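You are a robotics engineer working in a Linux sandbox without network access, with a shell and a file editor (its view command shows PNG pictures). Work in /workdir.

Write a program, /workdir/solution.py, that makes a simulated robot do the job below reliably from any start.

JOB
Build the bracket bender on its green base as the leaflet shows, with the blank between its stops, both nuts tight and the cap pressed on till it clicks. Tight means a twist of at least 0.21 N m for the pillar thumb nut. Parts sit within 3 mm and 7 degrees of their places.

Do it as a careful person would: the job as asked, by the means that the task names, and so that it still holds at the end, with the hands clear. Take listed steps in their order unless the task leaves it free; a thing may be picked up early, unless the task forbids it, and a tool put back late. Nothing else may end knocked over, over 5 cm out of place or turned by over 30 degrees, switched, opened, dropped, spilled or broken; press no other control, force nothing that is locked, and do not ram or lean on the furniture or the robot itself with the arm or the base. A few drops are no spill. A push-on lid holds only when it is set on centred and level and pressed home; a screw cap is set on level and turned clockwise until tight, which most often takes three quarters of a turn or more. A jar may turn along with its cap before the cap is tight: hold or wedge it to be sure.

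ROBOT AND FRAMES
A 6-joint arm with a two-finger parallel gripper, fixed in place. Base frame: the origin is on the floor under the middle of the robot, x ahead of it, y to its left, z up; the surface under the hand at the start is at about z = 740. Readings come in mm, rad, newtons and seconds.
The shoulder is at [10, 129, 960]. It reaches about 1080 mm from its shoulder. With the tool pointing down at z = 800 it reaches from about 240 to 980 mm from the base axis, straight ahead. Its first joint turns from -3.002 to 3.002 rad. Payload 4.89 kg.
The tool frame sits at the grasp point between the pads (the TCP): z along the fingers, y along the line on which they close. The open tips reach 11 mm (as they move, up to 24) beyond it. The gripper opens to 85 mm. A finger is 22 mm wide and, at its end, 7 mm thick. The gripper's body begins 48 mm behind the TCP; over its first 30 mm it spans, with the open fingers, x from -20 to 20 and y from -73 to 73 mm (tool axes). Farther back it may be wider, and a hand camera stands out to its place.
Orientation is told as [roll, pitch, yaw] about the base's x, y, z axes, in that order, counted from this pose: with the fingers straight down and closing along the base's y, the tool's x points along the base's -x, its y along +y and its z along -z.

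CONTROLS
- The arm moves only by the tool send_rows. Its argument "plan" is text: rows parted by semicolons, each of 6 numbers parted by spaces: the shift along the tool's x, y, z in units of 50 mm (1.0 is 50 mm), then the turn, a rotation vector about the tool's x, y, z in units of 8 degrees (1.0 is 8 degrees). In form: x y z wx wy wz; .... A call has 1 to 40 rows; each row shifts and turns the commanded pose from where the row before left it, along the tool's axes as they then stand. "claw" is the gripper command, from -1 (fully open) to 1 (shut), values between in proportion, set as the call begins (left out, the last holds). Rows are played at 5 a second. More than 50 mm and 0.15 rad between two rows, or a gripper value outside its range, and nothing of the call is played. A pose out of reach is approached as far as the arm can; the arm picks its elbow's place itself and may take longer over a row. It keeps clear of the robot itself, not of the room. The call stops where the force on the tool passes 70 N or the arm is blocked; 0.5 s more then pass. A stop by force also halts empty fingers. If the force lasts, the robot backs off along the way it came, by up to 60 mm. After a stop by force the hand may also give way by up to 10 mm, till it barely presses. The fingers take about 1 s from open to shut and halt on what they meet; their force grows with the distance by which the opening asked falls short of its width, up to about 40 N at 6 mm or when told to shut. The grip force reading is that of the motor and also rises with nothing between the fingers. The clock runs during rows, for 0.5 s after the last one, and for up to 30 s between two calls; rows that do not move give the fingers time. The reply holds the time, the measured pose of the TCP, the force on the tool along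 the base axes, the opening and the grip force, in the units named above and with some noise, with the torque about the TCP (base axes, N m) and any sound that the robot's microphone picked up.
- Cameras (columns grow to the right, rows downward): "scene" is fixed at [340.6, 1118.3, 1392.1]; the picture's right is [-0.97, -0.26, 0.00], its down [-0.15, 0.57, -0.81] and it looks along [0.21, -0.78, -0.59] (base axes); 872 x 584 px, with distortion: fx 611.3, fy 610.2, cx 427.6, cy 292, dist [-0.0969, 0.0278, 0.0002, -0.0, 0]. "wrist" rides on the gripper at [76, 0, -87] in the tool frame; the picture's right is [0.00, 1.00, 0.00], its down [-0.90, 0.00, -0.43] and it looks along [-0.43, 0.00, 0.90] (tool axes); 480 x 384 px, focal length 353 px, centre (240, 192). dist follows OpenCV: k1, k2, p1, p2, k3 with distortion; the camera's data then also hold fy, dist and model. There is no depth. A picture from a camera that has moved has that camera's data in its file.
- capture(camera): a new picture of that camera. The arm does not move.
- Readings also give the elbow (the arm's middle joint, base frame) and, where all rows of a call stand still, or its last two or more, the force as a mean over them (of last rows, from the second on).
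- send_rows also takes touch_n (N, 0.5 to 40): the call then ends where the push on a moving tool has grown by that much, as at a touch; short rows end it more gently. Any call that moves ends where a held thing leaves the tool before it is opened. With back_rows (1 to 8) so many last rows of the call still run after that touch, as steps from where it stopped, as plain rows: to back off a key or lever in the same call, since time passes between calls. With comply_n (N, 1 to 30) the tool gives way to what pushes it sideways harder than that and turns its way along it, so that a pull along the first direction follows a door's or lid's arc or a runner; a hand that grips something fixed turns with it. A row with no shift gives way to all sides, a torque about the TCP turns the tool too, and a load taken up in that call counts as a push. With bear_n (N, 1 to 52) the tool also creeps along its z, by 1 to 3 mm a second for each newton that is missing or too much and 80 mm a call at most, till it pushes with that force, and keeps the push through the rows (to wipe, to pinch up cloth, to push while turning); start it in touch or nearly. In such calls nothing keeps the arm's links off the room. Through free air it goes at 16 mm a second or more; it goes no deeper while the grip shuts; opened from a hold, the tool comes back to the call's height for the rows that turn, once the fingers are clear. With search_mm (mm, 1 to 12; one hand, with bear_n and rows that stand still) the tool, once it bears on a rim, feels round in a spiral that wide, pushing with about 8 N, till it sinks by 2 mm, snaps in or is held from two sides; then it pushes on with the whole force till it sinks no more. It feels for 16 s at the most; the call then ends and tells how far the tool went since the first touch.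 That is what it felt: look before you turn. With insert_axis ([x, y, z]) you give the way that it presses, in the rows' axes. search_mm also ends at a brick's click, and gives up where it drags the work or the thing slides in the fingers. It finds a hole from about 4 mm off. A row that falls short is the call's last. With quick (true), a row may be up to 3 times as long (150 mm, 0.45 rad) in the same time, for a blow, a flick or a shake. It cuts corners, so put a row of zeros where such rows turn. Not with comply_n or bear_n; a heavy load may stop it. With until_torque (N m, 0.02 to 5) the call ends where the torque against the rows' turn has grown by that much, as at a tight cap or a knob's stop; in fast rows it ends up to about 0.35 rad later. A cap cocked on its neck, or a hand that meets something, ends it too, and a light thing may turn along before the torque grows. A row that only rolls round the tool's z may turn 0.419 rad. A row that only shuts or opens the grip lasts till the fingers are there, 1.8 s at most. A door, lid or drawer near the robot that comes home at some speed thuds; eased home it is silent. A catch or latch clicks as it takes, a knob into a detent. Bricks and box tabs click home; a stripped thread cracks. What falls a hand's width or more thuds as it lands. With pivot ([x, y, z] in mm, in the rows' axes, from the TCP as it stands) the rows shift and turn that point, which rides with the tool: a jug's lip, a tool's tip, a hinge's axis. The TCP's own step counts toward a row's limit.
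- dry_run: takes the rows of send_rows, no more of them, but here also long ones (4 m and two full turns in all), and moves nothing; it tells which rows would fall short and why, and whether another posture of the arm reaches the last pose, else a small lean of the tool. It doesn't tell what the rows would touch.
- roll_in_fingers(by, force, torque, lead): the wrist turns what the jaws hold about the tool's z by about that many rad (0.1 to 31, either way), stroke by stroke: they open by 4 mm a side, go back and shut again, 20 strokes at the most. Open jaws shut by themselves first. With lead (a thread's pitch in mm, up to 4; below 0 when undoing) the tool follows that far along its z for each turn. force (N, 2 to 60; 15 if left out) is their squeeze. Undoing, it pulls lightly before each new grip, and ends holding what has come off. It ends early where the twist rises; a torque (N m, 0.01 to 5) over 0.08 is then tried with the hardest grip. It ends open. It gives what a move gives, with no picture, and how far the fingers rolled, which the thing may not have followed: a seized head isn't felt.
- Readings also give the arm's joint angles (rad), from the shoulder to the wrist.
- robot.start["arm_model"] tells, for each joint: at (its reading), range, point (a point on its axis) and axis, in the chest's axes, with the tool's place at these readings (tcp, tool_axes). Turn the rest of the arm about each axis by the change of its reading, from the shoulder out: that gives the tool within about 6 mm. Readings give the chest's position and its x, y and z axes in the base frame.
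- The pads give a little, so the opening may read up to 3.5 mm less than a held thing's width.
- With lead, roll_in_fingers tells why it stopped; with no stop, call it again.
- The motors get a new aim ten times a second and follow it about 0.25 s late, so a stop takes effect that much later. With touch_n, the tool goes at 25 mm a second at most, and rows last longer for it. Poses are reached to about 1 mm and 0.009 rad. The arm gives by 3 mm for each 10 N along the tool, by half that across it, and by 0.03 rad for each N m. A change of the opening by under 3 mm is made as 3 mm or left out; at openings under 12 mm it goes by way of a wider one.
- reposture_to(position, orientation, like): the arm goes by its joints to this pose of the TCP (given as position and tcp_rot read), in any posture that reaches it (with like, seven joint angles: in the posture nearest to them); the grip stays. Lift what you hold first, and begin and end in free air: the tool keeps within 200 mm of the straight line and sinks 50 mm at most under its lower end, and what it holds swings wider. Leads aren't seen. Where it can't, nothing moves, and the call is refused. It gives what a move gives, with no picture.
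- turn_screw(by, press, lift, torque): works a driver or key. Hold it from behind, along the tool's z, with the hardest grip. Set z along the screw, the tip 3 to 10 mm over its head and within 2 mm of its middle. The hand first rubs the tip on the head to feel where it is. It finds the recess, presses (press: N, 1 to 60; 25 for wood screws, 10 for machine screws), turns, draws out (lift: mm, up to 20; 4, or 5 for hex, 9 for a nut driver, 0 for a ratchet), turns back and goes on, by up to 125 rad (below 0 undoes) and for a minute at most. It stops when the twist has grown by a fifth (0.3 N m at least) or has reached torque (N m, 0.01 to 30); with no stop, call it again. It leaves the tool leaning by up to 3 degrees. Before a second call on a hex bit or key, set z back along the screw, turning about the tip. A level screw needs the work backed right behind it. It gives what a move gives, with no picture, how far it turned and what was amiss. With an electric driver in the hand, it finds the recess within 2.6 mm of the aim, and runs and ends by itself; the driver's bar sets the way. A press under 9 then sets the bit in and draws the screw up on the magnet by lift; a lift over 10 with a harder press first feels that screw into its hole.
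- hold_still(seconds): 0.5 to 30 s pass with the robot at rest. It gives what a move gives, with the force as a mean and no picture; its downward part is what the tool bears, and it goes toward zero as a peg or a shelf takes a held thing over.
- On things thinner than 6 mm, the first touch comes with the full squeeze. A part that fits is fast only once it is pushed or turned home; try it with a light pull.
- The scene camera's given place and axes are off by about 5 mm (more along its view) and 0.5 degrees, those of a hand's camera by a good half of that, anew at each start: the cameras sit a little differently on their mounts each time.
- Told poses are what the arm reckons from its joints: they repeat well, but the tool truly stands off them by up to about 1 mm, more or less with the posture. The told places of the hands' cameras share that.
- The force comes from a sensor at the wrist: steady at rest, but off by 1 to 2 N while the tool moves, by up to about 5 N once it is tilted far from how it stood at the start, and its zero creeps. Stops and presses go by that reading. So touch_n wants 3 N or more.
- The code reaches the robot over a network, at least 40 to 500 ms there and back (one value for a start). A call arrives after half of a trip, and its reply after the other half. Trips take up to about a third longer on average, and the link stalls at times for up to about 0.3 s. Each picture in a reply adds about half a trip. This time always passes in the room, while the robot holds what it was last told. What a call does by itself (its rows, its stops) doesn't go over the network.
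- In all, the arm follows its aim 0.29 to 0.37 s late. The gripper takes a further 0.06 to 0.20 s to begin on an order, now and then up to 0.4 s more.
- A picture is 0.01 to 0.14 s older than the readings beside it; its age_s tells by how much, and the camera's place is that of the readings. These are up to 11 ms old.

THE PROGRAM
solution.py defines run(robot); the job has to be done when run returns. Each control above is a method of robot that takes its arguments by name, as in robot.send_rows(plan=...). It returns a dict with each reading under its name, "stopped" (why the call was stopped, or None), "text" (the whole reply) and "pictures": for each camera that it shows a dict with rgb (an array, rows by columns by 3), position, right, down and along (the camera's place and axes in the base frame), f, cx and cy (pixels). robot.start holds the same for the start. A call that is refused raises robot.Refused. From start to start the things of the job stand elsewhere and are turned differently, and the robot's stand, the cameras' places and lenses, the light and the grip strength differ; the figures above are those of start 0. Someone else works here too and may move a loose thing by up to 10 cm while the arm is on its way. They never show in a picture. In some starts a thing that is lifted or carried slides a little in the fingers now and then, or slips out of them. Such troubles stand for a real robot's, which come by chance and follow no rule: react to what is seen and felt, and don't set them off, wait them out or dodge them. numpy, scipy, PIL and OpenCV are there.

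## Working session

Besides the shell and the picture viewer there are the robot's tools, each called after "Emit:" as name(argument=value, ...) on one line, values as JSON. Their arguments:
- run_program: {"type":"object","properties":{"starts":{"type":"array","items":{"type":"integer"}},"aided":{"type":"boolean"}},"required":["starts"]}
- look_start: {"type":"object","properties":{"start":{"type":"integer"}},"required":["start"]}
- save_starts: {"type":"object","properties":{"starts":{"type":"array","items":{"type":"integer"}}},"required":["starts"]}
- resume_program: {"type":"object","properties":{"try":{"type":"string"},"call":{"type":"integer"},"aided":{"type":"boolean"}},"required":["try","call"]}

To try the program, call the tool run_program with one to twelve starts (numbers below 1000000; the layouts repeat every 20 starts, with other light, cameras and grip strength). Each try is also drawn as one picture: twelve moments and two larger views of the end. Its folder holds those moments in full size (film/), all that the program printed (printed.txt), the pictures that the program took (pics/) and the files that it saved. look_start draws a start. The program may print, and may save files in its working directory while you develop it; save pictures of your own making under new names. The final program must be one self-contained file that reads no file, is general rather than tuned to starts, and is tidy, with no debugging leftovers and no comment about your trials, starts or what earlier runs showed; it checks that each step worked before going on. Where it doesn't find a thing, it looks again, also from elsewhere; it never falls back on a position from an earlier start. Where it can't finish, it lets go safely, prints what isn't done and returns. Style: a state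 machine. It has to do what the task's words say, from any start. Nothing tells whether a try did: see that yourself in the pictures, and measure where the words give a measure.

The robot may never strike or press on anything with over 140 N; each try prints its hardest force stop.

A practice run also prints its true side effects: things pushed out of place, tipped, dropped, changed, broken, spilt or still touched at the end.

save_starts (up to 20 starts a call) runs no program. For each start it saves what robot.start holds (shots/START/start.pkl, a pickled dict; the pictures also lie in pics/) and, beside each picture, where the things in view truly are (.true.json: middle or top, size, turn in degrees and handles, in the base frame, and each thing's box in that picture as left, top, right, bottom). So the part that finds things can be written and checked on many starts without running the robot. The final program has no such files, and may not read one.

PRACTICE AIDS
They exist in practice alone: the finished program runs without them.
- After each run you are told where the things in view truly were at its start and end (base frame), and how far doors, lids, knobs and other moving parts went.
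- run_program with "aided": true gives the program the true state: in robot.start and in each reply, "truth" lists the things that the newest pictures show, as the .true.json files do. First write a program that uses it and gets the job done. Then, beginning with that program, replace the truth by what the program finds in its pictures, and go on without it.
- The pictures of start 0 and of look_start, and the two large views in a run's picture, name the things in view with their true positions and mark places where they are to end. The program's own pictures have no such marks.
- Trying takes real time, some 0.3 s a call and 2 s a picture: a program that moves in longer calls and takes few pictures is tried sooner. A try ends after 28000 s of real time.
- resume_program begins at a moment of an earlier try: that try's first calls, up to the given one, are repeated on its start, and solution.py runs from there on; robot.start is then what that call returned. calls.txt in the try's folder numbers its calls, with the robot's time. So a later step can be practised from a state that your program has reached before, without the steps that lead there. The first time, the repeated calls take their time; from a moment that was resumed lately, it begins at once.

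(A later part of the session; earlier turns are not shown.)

```bash
cd /workdir; cat src/00_head.py src/05_dev.py src/10_shapes.py src/20_kit.py
```

```text
"""Builds the bracket bender as its leaflet shows.

Units are mm, rad and N. A pose is a 4 x 4 matrix in the robot's base frame.
Things are found by laying the edges of their drawings over the pictures.
"""
import collections
import copy
import functools
import itertools

import cv2
import numpy as np
from scipy.optimize import least_squares
from scipy.spatial.transform import Rotation

cv2.setNumThreads(1)

# ---------------------------------------------------------------- geometry

UP = np.array([0.0, 0.0, 1.0])
DOWN = np.diag([-1.0, 1.0, -1.0, 1.0])
inverse = np.linalg.inv


def shift(x=0.0, y=0.0, z=0.0):
    pose = np.eye(4)
    pose[:3, 3] = x, y, z
    return pose


def turn(x=0.0, y=0.0, z=0.0):
    """The pose of a turn by this rotation vector."""
    pose = np.eye(4)
    pose[:3, :3] = cv2.Rodrigues(np.array([x, y, z], float))[0]
    return pose


def carry(pose, points):
    return np.asarray(points) @ pose[:3, :3].T + pose[:3, 3]


def rotvec(pose):
    return Rotation.from_matrix(pose[:3, :3]).as_rotvec()


def unit(v):
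    return v / (np.linalg.norm(v, axis=-1, keepdims=True) + 1e-12)


def wrap(angle, period=2 * np.pi):
    return (angle + period / 2) % period - period / 2


def heading(pose, axis=0):
    return np.arctan2(pose[1, axis], pose[0, axis])


def lean(pose):
    """The angle between a pose's z axis and the vertical."""
    return np.arccos(np.clip(pose[2, 2], -1, 1))


def apart(a, b):
    """The level distance between two poses."""
    return np.linalg.norm(a[:2, 3] - b[:2, 3])


def nudged(pose, step, about):
    """The pose after a shift and a turn about a point, both along the base axes."""
    return shift(*(about + step[:3])) @ turn(*step[3:]) @ shift(*-about) @ pose


def hand_down(x, y, z, yaw=0.0):
    return shift(x, y, z) @ turn(z=yaw) @ DOWN

import os, time, pickle, traceback  # dev
np.set_printoptions(precision=2, suppress=True, linewidth=200)  # dev
LOG = {"file": None, "n": 0, "calls": 0}  # dev
def log(*a):  # dev
    line = " ".join("%.2f" % x if isinstance(x, (float, np.floating)) else str(x) for x in a)  # dev
    (LOG["file"].write(line + "\n"), LOG["file"].flush()) if LOG["file"] else print(line)  # dev
def ps(t):  # dev
    p = t.pose  # dev
    return '%s (%.1f %.1f %.1f) L%.1f Y%.1f' % (t.kind.name if t.kind else '', *t.middle, np.degrees(lean(p)), np.degrees(heading(p, 0 if abs(p[2, 2]) > .9 else 2)))  # dev
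def dp(a, b):  # dev
    d = inverse(a) @ b  # dev
    return '(%.2f %.2f %.2f | %.1f %.1f %.1f)' % (*d[:3, 3], *np.degrees(rotvec(d)))  # dev
def keep(name, view, things, **more):  # dev
    if LOG["file"]:  # dev
        LOG["n"] += 1  # dev
        d = dict(jpg=cv2.imencode(".png", view.rgb)[1], lens=view.lens, pose=view.pose, tool=view.tool, screens=[s.pose for s in view.screens], things=[(t.kind.name, t.pose) for t in things], truth=LOG.get("truth"), **more)  # dev
        pickle.dump(d, open("v%03d_%s.pkl" % (LOG["n"], name), "wb"))  # dev
        log("  [v%03d %s]" % (LOG["n"], name))  # dev
def plain(x):  # dev
    if isinstance(x, Thing): return ("T", x.kind.name, x.pose, id(x))  # dev
    if isinstance(x, Kind): return ("K", x.name)  # dev
    if isinstance(x, Grip): return ("G", tuple(x))  # dev
    if isinstance(x, Step): return ("S", STEPS.index(x))  # dev
    if isinstance(x, list): return ("L", [plain(v) for v in x])  # dev
    if isinstance(x, dict): return ("D", [(plain(k), v) for k, v in x.items()])  # dev
    return ("V", x)  # dev
def unplain(x, memo):  # dev
    kinds = {k.name: k for k in globals().values() if isinstance(k, Kind)}  # dev
    if x[0] == "T": return memo.setdefault(x[3], kinds[x[1]].at(shift(*x[2][:3, 3]) @ turn(*rotvec(x[2]))))  # dev
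    if x[0] == "K": return kinds[x[1]]  # dev
    if x[0] == "G": return Grip(*x[1])  # dev
    if x[0] == "S": return STEPS[x[1]]  # dev
    if x[0] == "L": return [unplain(v, memo) for v in x[1]]  # dev
    if x[0] == "D": return {unplain(k, memo): v for k, v in x[1]}  # dev
    return x[1]  # dev
def snapshot(builder, state):  # dev
    skip = ("robot", "arm", "bench", "planner")  # dev
    d = [{k: plain(v) for k, v in vars(o).items() if k not in skip} for o in (builder, builder.bench)] + [{"offset": plain(builder.arm.offset), "bias": plain(builder.arm.bias)}]  # dev
    with open("states.pkl", "ab") as f: pickle.dump((LOG["calls"], state.__name__, d), f)  # dev
def restore(robot):  # dev
    LOG["file"] = open("log.txt", "w")  # dev
    for name in ("send_rows", "capture", "dry_run", "roll_in_fingers", "hold_still"):  # dev
        def counted(f=getattr(robot, name), name=name, **k):  # dev
            LOG["calls"] += 1  # dev
            r = f(**k)  # dev
            if name == "capture": LOG["truth"] = r.get("truth")  # dev
            with open("calls.pkl", "ab") as out: pickle.dump((LOG["calls"], name, k, {a: (b if a != "pictures" else {c: {e: g for e, g in d.items() if e != "rgb"} for c, d in b.items()}) for a, b in r.items() if a != "truth"}), out)  # dev
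            if name != "capture" and name != "dry_run":  # dev
                with open("replies.txt", "a") as out: out.write("%d %s %s\n   %s\n" % (LOG["calls"], name, {a: (b if a != "plan" else b.count(";") + 1) for a, b in k.items()}, r["text"].split("truth")[0].replace("\n", " | ")[:900]))  # dev
            return r  # dev
        setattr(robot, name, counted)  # dev
    if RESUME:  # dev
        folder, call, name = RESUME  # dev
        first = pickle.load(open("/workdir/runs/%s/first.pkl" % folder, "rb"))  # dev
        for k in first: robot.start.setdefault(k, first[k])  # dev
        with open("/workdir/runs/%s/states.pkl" % folder, "rb") as f:  # dev
            while True:  # dev
                n, state, d = pickle.load(f)  # dev
                if n == call and state == name: break  # dev
        builder, memo = Builder(robot), {}  # dev
        LOG["calls"] = call  # dev
        for o, dd in zip((builder, builder.bench, builder.arm), d):  # dev
            for k, v in dd.items(): setattr(o, k, unplain(v, memo))  # dev
        builder.arm.aim = builder.arm.pose  # dev
        if isinstance(builder.studied, list): builder.studied = {k: 0.7 for k in builder.studied}  # dev
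    pickle.dump({k: v for k, v in robot.start.items() if k != "pictures"}, open("first.pkl", "wb"))  # dev
    if RESUME: return builder, getattr(builder, name)  # dev
RESUME = None  # dev

# ---------------------------------------------------------------- shapes

class Round:
    """An upright cylinder or cone frustum."""

    def __init__(self, radius, z0, z1, top=None, x=0.0, y=0.0):
        self.r0, self.r1 = radius, radius if top is None else top
        self.z0, self.z1, self.x, self.y = z0, z1, x, y

    def distance(self, p):
        z = p[..., 2]
        radius = self.r0
        if self.r1 != self.r0:
            radius = np.interp(z, (self.z0, self.z1), (self.r0, self.r1))
        side = np.hypot(p[..., 0] - self.x, p[..., 1] - self.y) - radius
        return np.maximum(side, np.maximum(self.z0 - z, z - self.z1))

    def rim(self, radius, z, count):
        a = np.arange(count) * 2 * np.pi / count
        return (np.c_[self.x + radius * np.cos(a), self.y + radius * np.sin(a), np.full(count, z)],
                np.c_[-np.sin(a), np.cos(a), np.zeros(count)] * np.pi * radius / count)

    def edges(self):
        return [self.rim(r, z, int(14 + 2 * r)) for r, z in ((self.r0, self.z0), (self.r1, self.z1))]

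    def outline(self, eye):
        """Points on the two lines along which the wall turns away from the eye."""
        dx, dy = eye[0] - self.x, eye[1] - self.y
        far = np.hypot(dx, dy)
        if self.r0 != self.r1 or far < 1.05 * self.r0 or self.z1 - self.z0 < 3:
            return np.zeros((0, 3))
        z = spread(self.z0, self.z1, 2.0)
        a = np.repeat(np.arctan2(dy, dx) + np.arccos(self.r0 / far) * np.array([-1, 1]), len(z))
        return np.c_[self.x + self.r0 * np.cos(a), self.y + self.r0 * np.sin(a), np.tile(z, 2)]

    def skin(self):
        count = int(8 + self.r0)
        rings = [(np.interp(z, (self.z0, self.z1), (self.r0, self.r1)), z) for z in spread(self.z0, self.z1, 5.0)]
        for radius, z in ((self.r0, self.z0), (self.r1, self.z1)):
            rings += [(r, z) for r in spread(0, radius, 2.5)]
        return np.vstack([self.rim(r, z, count)[0] for r, z in rings])


class Prism:
    """An upright prism over a convex outline, given anticlockwise; it tapers if its top has another outline."""

    def __init__(self, corners, z0, z1, top=None):
        self.z0, self.z1 = z0, z1
        self.foot, self.top = (np.array([[*q, z] for q in ring], float)
                               for ring, z in ((corners, z0), (top or corners, z1)))
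        self.normals = unit(np.cross(np.roll(self.foot, -1, 0) - self.foot, self.top - self.foot))
        self.offsets = (self.normals * self.foot).sum(1)

    def distance(self, p):
        far = np.maximum(self.z0 - p[..., 2], p[..., 2] - self.z1)
        for normal, offset in zip(self.normals, self.offsets):
            far = np.maximum(far, p @ normal - offset)
        return far

    def edges(self):
        found = []
        for starts, ends in ((self.foot, np.roll(self.foot, -1, 0)), (self.top, np.roll(self.top, -1, 0)),
                             (self.foot, self.top)):
            for a, b in zip(starts, ends):
                length = np.linalg.norm(b - a)
                if length > 3:
                    s = spread(0, length, 2.0 + length / 50)
                    found.append((a + np.outer(s, unit(b - a)), np.tile(s[0] * unit(b - a), (len(s), 1))))
        return found

    def outline(self, eye):
        return np.zeros((0, 3))

    def skin(self):
        low, high = self.foot.min(0), self.foot.max(0)
        gap = 3.0 + (high - low).max() / 20
        points = list(itertools.product(spread(low[0], high[0], gap), spread(low[1], high[1], gap), (self.z0, self.z1)))
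        for share in spread(0, 1, gap / (self.z1 - self.z0)):
            ring = self.foot + share * (self.top - self.foot)
            for a, b in zip(ring, np.roll(ring, -1, 0)):
                points += [a + s * unit(b - a) for s in spread(0, np.linalg.norm(b - a), gap)]
        return np.array(points)


def spread(low, high, gap):
    """The middles of about gap-long pieces of a range."""
    count = max(1, int(round((high - low) / gap)))
    return low + (np.arange(count) + 0.5) * (high - low) / count


def block(x0, x1, y0, y1, z0, z1):
    return Prism([(x0, y0), (x1, y0), (x1, y1), (x0, y1)], z0, z1)


def slab(length, width, z0, z1, top=None):
    """A block round the z axis; it tapers if its top has another length and width."""
    foot, top = ([(-x / 2, -y / 2), (x / 2, -y / 2), (x / 2, y / 2), (-x / 2, y / 2)]
                 for x, y in ((length, width), top or (length, width)))
    return Prism(foot, z0, z1, top)


def turned(profile, x=0.0, y=0.0):
    """The frusta of a lathe part whose (radius, height) corners are listed from the foot up."""
    return [Round(r0, z0, z1, r1, x, y) for (r0, z0), (r1, z1) in zip(profile, profile[1:]) if z1 > z0]


class Shape:
    """Solids less cuts, with sample points on its creases and on its skin."""

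    def __init__(self, solids, cuts=()):
        self.solids, self.cuts = list(solids), list(cuts)
        pieces = self.solids + self.cuts
        points, tangents = map(np.vstack, zip(*(edge for piece in pieces for edge in piece.edges())))
        first = np.unique(np.round(points, 2) + 0.0, axis=0, return_index=True)[1]
        points, tangents = points[first], tangents[first]
        u = unit(np.cross(tangents, [0.31, 0.52, 0.8]))
        v = np.cross(unit(tangents), u)
        a = np.linspace(0, 2 * np.pi, 48, endpoint=False)[:, None, None]
        filled = (self.distance(points + 0.15 * (u * np.cos(a) + v * np.sin(a))) < 0).mean(0)
        crease = (filled > 0.1) & (filled < 0.9) & (abs(filled - 0.5) > 0.07)
        self.points, self.tangents = points[crease], tangents[crease]
        skin = np.vstack([piece.skin() for piece in self.solids])
        around = self.distance(skin + 0.2 * np.vstack([np.eye(3), -np.eye(3)])[:, None])
        self.skin = skin[(around.max(0) > 0) & (around.min(0) < 0)]
        self.hull = np.vstack([self.points, self.skin])
        self.low, self.high = self.hull.min(0), self.hull.max(0)
        self.middle = (self.low + self.high) / 2
        self.size = np.linalg.norm(self.hull - self.middle, axis=1).max()
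        self.enough = 0.6 * len(self.points)  # how many edge points tell this shape from another

    def distance(self, p):
        """About how far the points lie outside the shape; below zero inside."""
        far = self.solids[0].distance(p)
        for solid in self.solids[1:]:
            far = np.minimum(far, solid.distance(p))
        for cut in self.cuts:
            far = np.maximum(far, -cut.distance(p))
        return far

    def hides(self, points, eye):
        """Which of the points this shape hides from the eye (all in the shape's own frame)."""
        rays = unit(eye - points)
        with np.errstate(divide="ignore", invalid="ignore"):
            a, b = (self.low - points) / rays, (self.high - points) / rays
        enter = np.maximum(np.nanmax(np.minimum(a, b), 1), 0.5)
        leave = np.minimum(np.nanmin(np.maximum(a, b), 1), np.linalg.norm(eye - points, axis=1))
        hidden = np.zeros(len(points), bool)
        crossing = leave > enter
        if crossing.any():
            share = np.linspace(0.01, 1, 20)[:, None] ** 1.6
            depth = enter[crossing] + share * (leave - enter)[crossing]
            hidden[crossing] = (self.distance(points[crossing] + depth[..., None] * rays[crossing]) < -0.04).any(0)
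        return hidden

    def edges(self, eye):
        """The creases and outlines that face the eye, as the middles and the halves of short strokes."""
        outline = np.vstack([solid.outline(eye) for solid in self.solids])
        outline = outline[self.distance(outline) > -0.05]
        points = np.vstack([self.points, outline])
        tangents = np.vstack([self.tangents, np.tile(UP, (len(outline), 1))])
        seen = ~self.hides(points, eye)
        return points[seen], tangents[seen]


class Thing:
    """A shape at a pose."""

    def __init__(self, shape, pose, kind=None):
        self.shape, self.pose, self.kind = shape, pose, kind

    def at(self, pose):
        return Thing(self.shape, pose, self.kind)

    @property
    def middle(self):
        return carry(self.pose, self.shape.middle)

    @property
    def hull(self):
        return carry(self.pose, self.shape.hull)

    def distance(self, points):
        return self.shape.distance(carry(inverse(self.pose), points))

    def near(self, point, radius):
        local = carry(inverse(self.pose), point)
        return np.linalg.norm(local - np.clip(local, self.shape.low, self.shape.high)) < radius

    def sunk_in(self, others):
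        """The share of this thing's skin that lies inside other things."""
        points, inside = self.hull, False
        for other in others:
            if other.near(self.middle, self.shape.size):
                inside = inside | (other.distance(points) < -2)
        return np.mean(inside)


class Stack:
    """Things that move as one, as a shape in the frame of the first of them."""

    def __init__(self, things):
        self.things = [thing.at(inverse(things[0].pose) @ thing.pose) for thing in things]
        self.middle, self.enough, self.seen = things[0].shape.middle, 50, []

    def edges(self, eye):
        for earlier, edges in self.seen:
            if np.linalg.norm(earlier - eye) < 2:
                return edges
        found = []
        for thing in self.things:
            points, halves = thing.shape.edges(carry(inverse(thing.pose), eye))
            points, halves = carry(thing.pose, points), halves @ thing.pose[:3, :3].T
            for other in self.things:
                if other is not thing and len(points):
                    back = inverse(other.pose)
                    seen = ~other.shape.hides(carry(back, points), carry(back, eye))
                    points, halves = points[seen], halves[seen]
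            found.append((points, halves))
        self.seen.append((eye, tuple(map(np.vstack, zip(*found)))))
        return self.seen[-1][1]

# ---------------------------------------------------------------- drawings

TABLE_Z = 740.0
BOARD_TOP = 8.8
PILLAR_X, DOWEL_X, STOP_X = 90.0, 40.0, 61.4
SHOULDER, PILLAR_TOP = 70.0, 90.0
BOTH = (-1, 1)
LARGE = 30.0  # the size from which a part has edges enough to be told at a glance


class Kind:
    """A kind of thing: its drawing, its colour, and how it rests and is held.

    band: the heights between which the pads hold it; widths: its width along its y and x;
    period: the turn after which it looks the same; rests: the leans at which it can lie.
    """

    def __init__(self, name, colour, shape, band=None, widths=(), period=0.0, rests=(0,), offsets=(0,)):
        self.name, self.colour, self.shape = name, colour, shape
        self.band, self.widths, self.period, self.rests = band, widths, period, np.radians(rests)
        self.offsets, self.height = offsets, shape.high[2]

    def at(self, pose):
        return Thing(self.shape, pose, self)


def ring(outer, bore, height):
    return Shape([Round(outer, 0, height)], [Round(bore, 0, height)])


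def pillar(x):
    return turned([(6.9, 0), (6.9, SHOULDER - 1.6), (5.8, SHOULDER), (4, SHOULDER),
                   (4, PILLAR_TOP - 1.2), (3, PILLAR_TOP)], x)


def board(*fixtures):
    return [slab(250, 230, 0, BOARD_TOP), block(-125, 125, 107, 115, BOARD_TOP, 24), *fixtures]


def peg(x, y, radius, height):
    return Round(radius, BOARD_TOP, BOARD_TOP + height, x=x, y=y)


BASE = Kind("base", "green",
            Shape([slab(229.6, 91.8, -18, 0), *pillar(-PILLAR_X), *pillar(PILLAR_X)],
                  [Round(4.1, -12, 0, x=s * DOWEL_X) for s in BOTH]), period=np.pi)
DIE_BOARD = Kind("die board", "wood", Shape(
    board(block(-2, 54, -88, -66, BOARD_TOP, 23), block(66, 116, -88, -66, BOARD_TOP, 21.3),
          block(14, 22, -22, 18, BOARD_TOP, 20.8), block(74, 82, -22, 18, BOARD_TOP, 20.8),
          peg(-98, -62.5, 10.5, 8), peg(-46, -62.5, 10.5, 8), peg(-85, 7, 5.5, 11), peg(-85, 65, 5.5, 11)),
    [Round(r, BOARD_TOP, 23, x=x, y=-77) for r, x in ((4.4, 9), (4.4, 43), (3.5, 76), (3.5, 106))]),
    period=2 * np.pi)
PUNCH_BOARD = Kind("punch board", "wood", Shape(
    board(block(-60, -51, 41, 102, BOARD_TOP, 16.8), block(51, 60, 41, 102, BOARD_TOP, 16.8),
          peg(-14, -75, 6, 11), peg(-14, -3, 6, 11), peg(42, -75, 9, 8), peg(42, -3, 9, 8))), period=2 * np.pi)
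LETTERING = Shape([block(-42, 42, 33, 42, 0, 0.1), block(-42, 42, -42, -33, 0, 0.1)])  # on one side of the base
LEAFLET = Kind("leaflet", "steel", Shape([slab(297, 418, 0, 2)]), period=np.pi, rests=[-62])

DOWEL = Kind("dowel", "steel", Shape(turned([(2.9, 0), (4, 1.4), (4, 28.6), (2.9, 30)])),
             (17, 30), [8], rests=[0, 90])
DIE = Kind("die", "steel",
           Shape([slab(136, 56, 0, 24)],
                 [slab(32.4, 56, 8.8, 24, (42.8, 56))] + [Round(4.3, 0, 24, x=s * DOWEL_X) for s in BOTH]
                 + [Round(3.1, 11, 24, x=s * STOP_X) for s in BOTH]),
           (9, 24), [56], np.pi, offsets=(-28, 28))
STOP = Kind("stop", "brass", Shape(turned([(1.8, 0), (3, 1.5), (3, 12), (3.9, 12), (3.9, 25.2), (2.8, 27)])),
            (15, 27), [7.8], rests=[0, 90, 180])
BLANK = Kind("blank", "steel",
             Shape([Prism([(57, -23.6), (57, 23.6), (16, 27), (-16, 27),
                           (-57, 23.6), (-57, -23.6), (-16, -27), (16, -27)], 0, 1.5)],
                   [block(s * 15 - 0.3, s * 15 + 0.3, -27, 27, 1.2, 1.5) for s in BOTH]),
             (-5, 1.5), [54], np.pi)
SEAT = Kind("spring seat", "dark", ring(15.9, 7.6, 4.8), (-4.5, 4.8), [32])
SPRING = Kind("spring", "red",
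              Shape(turned([(13.3, 0), (14.4, 1.2), (14.4, 43.4), (13.3, 44.6)]), [Round(7.4, 0, 44.6)]),
              (28, 44.6), [28.8], rests=[0, 90])
PLATE = Kind("plate", "brass",
             Shape([slab(219.8, 54, 0, 11.8)], [slab(29.6, 36.6, 0, 11.8)]
                   + [Round(11.3, 0, 11.8, x=s * PILLAR_X) for s in BOTH]),
             (-1, 11.8), [54], np.pi)
BUSH = Kind("bush", "brass",
            Shape(turned([(9.3, 0), (10.8, 2.2), (10.8, 12), (15, 12), (15, 19.5)]), [Round(7.2, 0, 19.5)]),
            (13, 19.5), [30], rests=[0, 66, 180])
PUNCH = Kind("punch", "dark",
             Shape([slab(24, 31, 0, 2.5, (28.8, 35.6)), slab(28.8, 35.6, 2.5, 33), slab(43.8, 35.6, 33, 42.2),
                    *turned([(6.8, 42.2), (6.8, 52.6), (5.6, 54)])]),
             (34.2, 42.2), [35.6, 43.8], np.pi, rests=[0, 82])
WASHER = Kind("washer", "steel", ring(13.9, 4.3, 3.6), (-4, 3.6), [28])
NUT = Kind("nut", "dark", Shape([Round(10.5, 0, 4.5), Round(13.8, 4.5, 17.5)], [Round(4.1, 0, 17.5)]),
           (6, 17.5), [28], rests=[0, 90, 180])
CAP = Kind("cap", "dark", Shape(turned([(14.8, 0), (14.8, 17), (9, 20.5)]), [Round(7, 0, 12)]),
           (4, 17), [29.6], rests=[0, 90, 180])

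# Where each board offers its parts: the foot's place in the board's frame.
HOMES = {
    DIE_BOARD: [(DIE, 48, 66, BOARD_TOP), (BLANK, 48, -2, 20.8), (SEAT, -98, -62.5, 16.8), (SEAT, -46, -62.5, 16.8),
                (SPRING, -85, 7, BOARD_TOP), (SPRING, -85, 65, BOARD_TOP), (STOP, 76, -77, 9.4), (STOP, 106, -77, 9.4),
                (DOWEL, 9, -77, 9.2), (DOWEL, 43, -77, 9.2)],
    PUNCH_BOARD: [(PLATE, 0, 71.5, 16.8), (WASHER, 42, -75, 16.8), (WASHER, 42, -3, 16.8),
                  (PUNCH, -85, -3, BOARD_TOP), (BUSH, -14, -75, BOARD_TOP), (BUSH, -14, -3, BOARD_TOP),
                  (NUT, 98, -75, BOARD_TOP), (NUT, 98, -3, BOARD_TOP), (CAP, -85, -75, BOARD_TOP)],
}

# The hand, in the tool frame; a finger's frame is at its tip, on the pad's face.
FINGER = Shape([block(-11, 11, 0, 7, -37, 0), block(-8, 8, 7, 13.5, -37, -7),
                block(-14, 14, 0, 16, -60, -35), block(-14, 14, 16, 40, -75, -41)])
PALM = Shape([slab(40, 128, -100, -48), Round(39, -200, -92), block(-55, -30, -22, 22, -127, -86),
              block(35, 100, -14, 14, -135, -86)])
OPEN_PADS = Shape([block(10.7, 11, 44.15, 49.4, -26.4, 7.6), block(10.7, 11, -49.4, -44.15, -26.4, 7.6)])
EYE, GAZE = np.array([76.3, 0, -86.7]), np.array([-0.36, 0, 0.933])


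def tip_reach(width):
    """How far the finger tips stand beyond the TCP at this opening."""
    return np.interp(width, [0, 9, 17, 30, 42.5, 64, 85.3], [24.4, 24.7, 24.7, 23.9, 22.9, 18.4, 11.1])


def finger_poses(width):
    return [turn(z=side) @ shift(0, width / 2, tip_reach(width)) for side in (0, np.pi)]
```

```bash
cd /workdir; cat src/30_view.py src/40_find.py
```

```text
# ---------------------------------------------------------------- pictures

def camera_pose(picture):
    pose = shift(*picture["position"])
    u, _, vt = np.linalg.svd(np.array([picture["right"], picture["down"], picture["along"]], float).T)
    pose[:3, :3] = u @ vt
    return pose


class View:
    """A picture, with the pose of its camera and the fingers that stand in its way."""

    def __init__(self, picture, tool, width, correction=np.eye(4)):
        self.lens = np.array([[picture["f"], 0, picture["cx"] - 0.5],
                              [0, picture.get("fy", picture["f"]), picture["cy"] - 0.5], [0, 0, 1]])
        self.rgb = np.ascontiguousarray(picture["rgb"])
        if picture.get("dist") is not None:
            self.rgb = cv2.undistort(self.rgb, self.lens, np.array(picture["dist"]))
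        self.brightness = np.log(np.percentile(self.rgb[::8, ::8, 1], 75) + 8)
        self.told = camera_pose(picture)
        self.pose, self.tool = self.told @ correction, tool
        self.screens = [Thing(FINGER, self.tool @ pose) for pose in finger_poses(width)]
        self.size, self.mask = self.rgb.shape[1::-1], np.full(self.rgb.shape[:2], 255, np.uint8)

    @property
    def eye(self):
        return self.pose[:3, 3]

    def project(self, points):
        local = (points - self.eye) @ self.pose[:3, :3] @ self.lens.T
        return local[..., :2] / np.maximum(local[..., 2:], 1.0)

    def covers(self, point, radius):
        """Whether some of the ground within this radius of a point may be in the picture."""
        margin = radius * self.lens[0, 0] / np.linalg.norm(point - self.eye)
        return (abs(self.project(point) - self.lens[:2, 2]) < self.lens[:2, 2] + 0.5 * margin).all()

    def shows(self, points, others=()):
        """Which of the points lie in the picture with nothing in front of them."""
        pixels = self.project(points)
        seen = ((pixels >= 2) & (pixels <= np.array(self.size) - 3)).all(-1)
        if not seen.any():
            return seen
        middle = points[seen].mean(0)
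        size = np.linalg.norm(points[seen] - middle, axis=1).max()
        ray = self.eye - middle
        for other in itertools.chain(self.screens, others):
            offset = other.middle - middle
            off_ray = np.linalg.norm(offset - ray * np.clip(offset @ ray / (ray @ ray), 0, 1))
            if off_ray < size + other.shape.size and seen.any():
                back = inverse(other.pose)
                seen[seen] = ~other.shape.hides(carry(back, points[seen]), carry(back, self.eye))
        return seen

    def sample(self, image, pixels):
        pixels = np.float32(pixels).reshape(len(pixels), -1, 2)
        return cv2.remap(image, pixels, None, cv2.INTER_LINEAR, borderMode=cv2.BORDER_REPLICATE)

    def laid_flat(self, image, corner, step, count, z, border=cv2.BORDER_CONSTANT):
        """An image of this view, laid on a square of the level plane at height z."""
        plane = self.lens @ self.pose[:3, :3].T @ np.c_[np.eye(3)[:, :2] * step, [*corner, z] - self.eye]
        return cv2.warpPerspective(image, plane, (count, count), flags=cv2.INTER_LINEAR | cv2.WARP_INVERSE_MAP,
                                   borderMode=border)

    def edges_of(self, thing, others=()):
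        """The middles of the visible edge strokes of a thing, and their halves in the picture."""
        points, halves = thing.shape.edges(carry(inverse(thing.pose), self.eye))
        points, halves = carry(thing.pose, points), halves @ thing.pose[:3, :3].T
        seen = self.shows(points, others)
        return points[seen], self.project((points + halves)[seen]) - self.project(points[seen])

    def slopes(self, points, normals, reach):
        """Offsets along each point's normal (px, in halves), and how steeply the colour changes there."""
        offsets = np.arange(-np.ceil(reach) - 1.25, np.ceil(reach) + 1.3, 0.5)
        pixels = self.project(points)[:, None] + offsets[:, None] * normals[:, None]
        along = 0.7 * across(normals)[:, None]
        colour = sum(self.sample(self.rgb, pixels + k * along).astype(np.float32) for k in (-1, 0, 1))
        colour = np.log(colour / 3 + 30)
        return offsets[:-3] + 0.75, np.linalg.norm(colour[:, 3:] - colour[:, :-3], axis=2)

    def find_edges(self, points, normals, reach):
        """How far along each normal the picture's edge lies (px), and how strong it is."""
        offsets, slope = self.slopes(points, normals, reach)
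        before, here, after = slope[:, :-2], slope[:, 1:-1], slope[:, 2:]
        peak = (here > before) & (here >= after)
        where = offsets[1:-1] + 0.25 * (before - after) / np.minimum(before - 2 * here + after, -1e-6) * peak
        merit = peak * here / (here + 0.15) * np.exp(-(where / reach) ** 2) * (abs(where) <= reach)
        rows, best = np.arange(len(points)), merit.argmax(1)
        return where[rows, best], here[rows, best] * (merit[rows, best] > 0)

    def levers(self, points, normals, about):
        """How each edge point moves along its normal (px) per shift and per turn about a point."""
        here = self.project(points)
        pull = np.stack([((self.project(points + 0.05 * e) - here) * normals).sum(1) for e in np.eye(3)], 1) / 0.05
        return np.hstack([pull, np.cross(points - about, pull)])

    def blot(self, thing, rim):
        """Masks the pixels that a thing made of prisms covers."""
        for solid in thing.shape.solids:
            corners = carry(thing.pose, np.vstack([solid.foot, solid.top]))
            outline = cv2.convexHull(np.int32(self.project(corners).clip(-9e3, 9e3)))
            cv2.fillConvexPoly(self.mask, outline, 0)
            cv2.polylines(self.mask, [outline], True, 0, rim)

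    def explain(self, things, known):
        """Masks the pixels that the fingers, the edges of these things and the faces of large ones account for."""
        for finger in self.screens:
            self.blot(finger, 9)
        for thing in things:
            points, halves = self.edges_of(thing, [other for other in known if other is not thing])
            strokes = self.project(points)[:, None] + halves[:, None] * [[-1], [1]]
            cv2.polylines(self.mask, list(np.int32(strokes * 16)), False, 0, 3, shift=4)
            if thing.kind in (LEAFLET, DIE, BLANK, PLATE):
                self.blot(thing, 9 if thing.kind is LEAFLET else 1)
            if thing.kind is BASE:
                self.blot(Thing(LETTERING, thing.pose), 1)


def across(vectors):
    return unit(vectors[:, ::-1] * [1, -1])


# ---------------------------------------------------------------- finding things

RESTING = (20, 20, 0.7, 0.004, 0.004, 0.5)
LEANING = (9, 9, 9, 0.3, 0.3, 0.3)
SLIDING = (5, 5, 0.05, 0.0003, 0.0003, 0.2)


def slide(thing, views, spans, others=(), axes=np.eye(3)):
    """The thing at the best of a grid of shifts along and turns about the axes, each within its span."""
    frame = np.kron(np.eye(2), axes)
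    steps = np.array(list(itertools.product(*(np.linspace(-s, s, 17 if s else 1) for s in spans)))) @ frame.T
    total = np.zeros(len(steps))
    for view in views:
        points, halves = view.edges_of(thing, others)
        points, normals = points[::1 + len(points) // 200], across(halves)[::1 + len(points) // 200]
        if len(points) > 3:
            moves = np.float32(view.levers(points, normals, thing.middle) @ steps.T)
            reach = min(abs(moves).max(), 60) + 1
            offsets, slope = view.slopes(points, normals, reach)
            merit = cv2.dilate(slope / (slope + 0.15), np.ones((1, 1 + 2 * int(reach / 8))))
            merit -= merit.mean(1, keepdims=True)
            columns = np.clip(np.rint((moves - offsets[0]) * 2).astype(int), 0, len(offsets) - 1)
            total += np.take_along_axis(merit, columns, 1).sum(0)
    return thing.at(nudged(thing.pose, steps[total.argmax()], thing.middle)) if total.any() else thing


def fit(thing, views, others=(), slack=RESTING, reaches=(4, 2.5, 1.5, 1.2), axes=np.eye(3)):
    """The thing, shifted and turned till its edges lie on those in the pictures.

    slack: how freely it may shift along and turn about the axes.
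    """
    frame = np.kron(np.eye(2), axes)
    stiffness, moved = frame @ np.diag(np.array(slack) ** -2.0) @ frame.T, np.zeros(6)
    for reach in reaches:
        normal, pull = stiffness.copy(), -stiffness @ moved
        for view in views:
            points, halves = view.edges_of(thing, others)
            if len(points) > 3:
                miss, strength = view.find_edges(points, across(halves), reach)
                weight = strength ** 2 / (strength ** 2 + 0.08 ** 2) / (1 + (miss / (0.25 + reach / 4)) ** 2)
                levers = view.levers(points, across(halves), thing.middle)
                normal += levers.T @ (levers * weight[:, None])
                pull += levers.T @ (miss * weight)
        step = np.linalg.solve(normal, pull)
        thing, moved = thing.at(nudged(thing.pose, step, thing.middle)), moved + step
    return thing


def support(thing, views, others=(), fresh=False):
    """The share of a thing's visible edges that the pictures confirm; if fresh, with edges of nothing else."""
    hits, count = 0.0, 0.0
    for view in views:
        points, halves = view.edges_of(thing, others)
        if len(points):
            miss, strength = view.find_edges(points, across(halves), 1.6)
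            counts = view.sample(view.mask, view.project(points))[:, 0] / 255 if fresh else np.ones(len(points))
            hits += counts @ (strength ** 2 / (strength ** 2 + 0.06 ** 2) * np.exp(-(miss / 1.1) ** 2))
            count += 0.75 * counts.sum() + 0.25 * len(view.edges_of(thing)[0] if fresh else points)
    return hits / max(count, thing.shape.enough)


def has_colour(thing, views, others=()):
    """Whether the pictures show the thing's own colour on it, or on its top, which mirrors nothing but the light."""
    skin = carry(thing.pose, thing.shape.skin)
    for points in (skin, skin[thing.distance(skin + UP) > 0.7]):
        points, samples = points[::1 + len(points) // 100], []
        for view in views:
            seen = points[view.shows(points, [thing, *others])]
            if len(seen):
                red, green, blue = np.log(view.sample(view.rgb, view.project(seen))[:, 0].T + 8.0)
                samples.extend(np.c_[red - green, blue - green, green - view.brightness])
        if samples and thing.kind.colour in colour_names(*np.median(samples, 0)):
            return True
    return False


def colour_names(red, blue, shade):
    """What a colour may be called, from the logarithms of its red and blue over its green and of its brightness."""
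    if red > 0.45:
        return ["red"]
    if red > -0.03 and -blue - 1.5 * abs(red) > 0.16:
        return ["brass"]
    if red < -0.2 or red - blue > 0.6:
        return []
    return ["steel", "dark"] if red - blue < 0.3 and shade < -0.18 else ["steel"]


def verdict(part, views, others, fresh=False):
    """How well the pictures bear a part out, from 0 to 1."""
    return support(part, views, others, fresh) if has_colour(part, views, others) else 0.0


def trued(part):
    """The part, set exactly upright or level if it nearly is."""
    slant = lean(part.pose)
    error = round(slant / (np.pi / 2)) * np.pi / 2 - slant
    axis = unit(np.cross(UP, part.pose[:3, 2]))
    return part.at(nudged(part.pose, np.r_[0, 0, 0, axis * error], part.middle)) if abs(error) < 0.03 else part


def settle(part, views, others, fresh=False):
    """A part fitted to the pictures, level or else leaning on something, and the verdict on it."""
    views = [view for view in views if view.covers(part.middle, part.shape.size)]
    part = fit(part, views, others, reaches=(3, 2, 1.5, 1.2))
    score = verdict(part, views, others, fresh)
    span = min(7, 0.25 * part.shape.size)
    for slack in (RESTING, LEANING)[:len(views)]:
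        if 0.15 < score < 0.6:
            if slack is RESTING:
                other = fit(slide(part, views, (span, span, 0, 0, 0, 0.15), others), views, others)
            else:
                other = fit(part, views, others, slack, np.geomspace(1.4 * span, 1.2, 8))
            if verdict(other, views, others, fresh) > score + (0.04 if slack is RESTING else 0.08):
                part, score = other, verdict(other, views, others, fresh)
    return trued(part), score


def polish(part, views, others):
    """The part, or a clearly better fit of it from starts that lean a little to each side."""
    slant = min(0.25, 4.5 / part.shape.size)
    starts = [part.at(nudged(part.pose, slant * np.array([0, 0, 0, x, y, 0]), part.middle))
              for x, y in ((0, 0), (1, 0), (-1, 0), (0, 1), (0, -1))]
    tried = [fit(start, views, others, (3, 3, 3, 0.2, 0.2, 0.2), (4, 3, 2, 1.5, 1.2)) for start in starts]
    best = max(tried, key=lambda guess: support(guess, views, others))
    log("  polish", ps(part), support(part, views, others), "->", ps(best), support(best, views, others))  # dev
    return trued(best) if support(best, views, others) > support(part, views, others) + 0.06 else part


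class Relief:
    """The unexplained edges of some pictures, laid on level planes round a place."""

    def __init__(self, views, centre, radius, step):
        self.views, self.step = views, step
        self.corner, self.count = np.array(centre[:2]) - radius, int(2 * radius / step)
        self.layers = {}

    def layer(self, level):
        """The mean edge direction at a level, as the cosine and the sine of twice its angle."""
        if level not in self.layers:
            total, weight = np.zeros((2, self.count, self.count), np.float32), 0.4
            for view in self.views:
                square = self.corner, self.step, self.count, level * 3 * self.step
                fresh = view.laid_flat(view.mask, *square) / np.float32(255)
                if fresh.any():
                    flat = cv2.log(np.float32(view.laid_flat(view.rgb, *square, cv2.BORDER_REPLICATE)) + 30)
                    dx, dy = cv2.Sobel(flat, -1, 1, 0, scale=0.25), cv2.Sobel(flat, -1, 0, 1, scale=0.25)
                    cos, sin = (cv2.transform(v, np.ones((1, 3))) for v in (dy * dy - dx * dx, -2 * dx * dy))
                    total += np.array([cos, sin]) * (fresh / (cv2.magnitude(cos, sin) + 0.1 ** 2))
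                    weight = weight + fresh
            self.layers[level] = [cv2.GaussianBlur(part / weight, (0, 0), 0.7) for part in total]
        return self.layers[level]

    def scores(self, thing):
        """How well the thing, which stands at the origin, would match at each place."""
        points, halves = thing.shape.edges(carry(inverse(thing.pose), [0.0, 0.0, 1e5]))
        points, halves = carry(thing.pose, points), halves @ thing.pose[:3, :3].T
        length = np.cumsum(np.linalg.norm(halves[:, :2], axis=1))
        level = np.searchsorted(length, spread(0, length[-1], max(length[-1] / 70, self.step)))
        total = np.zeros((self.count, self.count), np.float32)
        for (x, y, z), (tx, ty, _) in zip(points[level] / self.step, halves[level]):
            x, y, angle = round(x), round(y), 2 * np.arctan2(ty, tx)
            source = np.s_[max(y, 0):self.count + min(y, 0), max(x, 0):self.count + min(x, 0)]
            target = total[max(-y, 0):self.count + min(-y, 0), max(-x, 0):self.count + min(-x, 0)]
            for part, share in zip(self.layer(round(z / 3)), (np.cos(angle), np.sin(angle))):
                cv2.scaleAdd(part[source], share / len(level), target, target)
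        return total

    def peaks(self, things):
        """The places that suit one of these things, which stand at the origin; the best first."""
        best, which = np.zeros((self.count, self.count), np.float32), np.zeros((self.count, self.count), int)
        for number, thing in enumerate(things):
            scores = self.scores(thing)
            which[scores > best] = number
            best = np.maximum(best, scores)
        rows, columns = np.nonzero((best > 0.1) & (best == cv2.dilate(best, np.ones((7, 7)))))
        for index in np.argsort(-best[rows, columns])[:25]:
            thing = things[which[rows[index], columns[index]]]
            yield thing.at(shift(*self.corner + self.step * np.array([columns[index], rows[index]])) @ thing.pose)


def laid(kind, slant, floor, rolls):
    """The thing over the origin, resting on a floor at this lean, after each of these turns about its axis."""
    for roll in rolls:
        thing = kind.at(turn(y=slant) @ turn(z=roll))
        x, y, _ = thing.middle
        yield thing.at(shift(-x, -y, floor - thing.hull[:, 2].min()) @ thing.pose)


def resting(kind, slant, floor, step, rolls):
    """The thing over the origin in each way that it can rest at this lean on this floor."""
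    flat = abs(np.sin(slant)) < 0.1
    yaws = spread(0, kind.period if flat else 2 * np.pi, min(0.27, 3.2 * step / kind.shape.size))
    rolls = np.arange(rolls) * np.pi / rolls if kind.period and not flat else [0.0]
    return [thing.at(turn(z=yaw) @ thing.pose) for thing in laid(kind, slant, floor, rolls) for yaw in yaws]


def patches(kind, views, centre, radius, count):
    """The places where a patch of the base's green or of a board's wood colour has that thing's outline."""
    step, z = 5.0, TABLE_Z - kind.shape.low[2]
    corner, size = np.array(centre[:2]) - radius, int(2 * radius / step)
    coloured = np.zeros((size, size), np.float32)
    for view in views:
        logs = np.log(np.float32(view.rgb) + 8)
        logs -= logs[..., 1:2]
        red, _, blue = cv2.split(logs - np.median(logs[::4, ::4], (0, 1)))
        tone = np.minimum(-red / 0.1, -blue / 0.04) if kind is BASE else np.minimum((red - blue) / 0.15, 20 * red + 2)
        coloured = np.maximum(coloured, view.laid_flat(np.clip(tone - 1, 0, 1), corner, step, size, z))
    coloured = cv2.morphologyEx(coloured, cv2.MORPH_CLOSE, cv2.getStructuringElement(cv2.MORPH_ELLIPSE, (15, 15)))
    x, y = np.meshgrid(*[step * np.arange(-40, 41)] * 2)
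    yaws, scores = spread(0, np.pi, 0.06), []
    for yaw in yaws:
        far = kind.shape.solids[0].distance(carry(turn(z=-yaw), np.stack([x, y, 0 * x], -1)))
        inside, rim = far <= 0, (far > 0) & (far < 25)
        scores.append(cv2.filter2D(coloured, -1, np.float32(inside / inside.sum() - rim / rim.sum()),
                                   borderType=cv2.BORDER_CONSTANT))
    best, found = np.max(scores, 0), []
    while len(found) < count and best.max() > 0.3:
        row, column = np.unravel_index(best.argmax(), best.shape)
        yaw = yaws[np.argmax([score[row, column] for score in scores])]
        found.append(kind.at(shift(*(corner + step * np.array([column, row])), z) @ turn(z=yaw)))
        cv2.circle(best, (int(column), int(row)), int(230 / step), 0, -1)
    return found


def calibrate(views, base):
    """The error in the camera's told pose and the base's true pose, from views of the base; or None."""
    seen = []
    for view in views:
        guess = fit(slide(base, [view], (10, 10, 0, 0, 0, 0.03)), [view], slack=(20, 20, 20, 0.05, 0.05, 0.1))
        if support(guess, [view]) > 0.45:
            points = view.edges_of(guess)[0][::3]
            seen.append((view, carry(inverse(guess.pose), points), view.project(points)))
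    if len(seen) < len(views) - 2:
        return None

    def unpack(x):
        return shift(*x[:3]) @ turn(*x[3:6]), nudged(base.pose, x[6:], base.pose[:3, 3])

    def misses(x):
        correction, pose = unpack(x)
        found = [x / [3, 3, 3, 0.008, 0.008, 0.008, 20, 20, 3, 0.002, 0.002, 0.1]]
        for view, points, pixels in seen:
            view.pose = view.told @ correction
            found.append(0.3 * (view.project(carry(pose, points)) - pixels).ravel())
        return np.concatenate(found)

    result = least_squares(misses, np.zeros(12), loss="soft_l1", x_scale="jac")
    log("cal rms", np.sqrt(np.mean(result.fun[12:] ** 2)) / 0.3, result.x[:3], np.degrees(result.x[3:6]), len(seen))  # dev
    correction, pose = unpack(result.x)
    for view in views:
        view.pose = view.told @ correction
    return correction, base.at(pose)


def pads_offset(views):
    """Where the open fingers stand in the told tool frame, from pictures of them before various things; or None."""
    view = copy.copy(views[0])
    view.rgb, view.screens = np.uint8(np.mean([each.rgb for each in views], 0)), []
    axes = view.tool[:3, :3]
    pads = slide(Thing(OPEN_PADS, view.tool), [view], (4, 4, 4, 0, 0, 0), axes=axes)
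    pads = fit(pads, [view], slack=(5, 5, 5, 1e-4, 1e-4, 0.005), reaches=(3, 2, 1.5, 1.2), axes=axes)
    log("  pads", dp(view.tool, pads.pose), support(pads, [view]))  # dev
    return inverse(view.tool) @ pads.pose if support(pads, [view]) > 0.45 else None


def best_board(seed, view, kinds):
    """The board that a patch of wood most likely is, judged by its own edges and by those of its largest part."""
    tried = []
    for kind, quarter in itertools.product(kinds, range(4)):
        guess = kind.at(seed.pose @ turn(z=quarter * np.pi / 2))
        guess = fit(slide(guess, [view], (20, 20, 0, 0, 0, 0.08)), [view], reaches=(3, 2, 1.5))
        part = HOMES[kind][0][0].at(guess.pose @ shift(*HOMES[kind][0][1:]))
        tried.append((support(guess, [view], [part]) + 0.7 * support(part, [view], [guess]), guess))
    return max(tried, key=lambda pair: pair[0])
```

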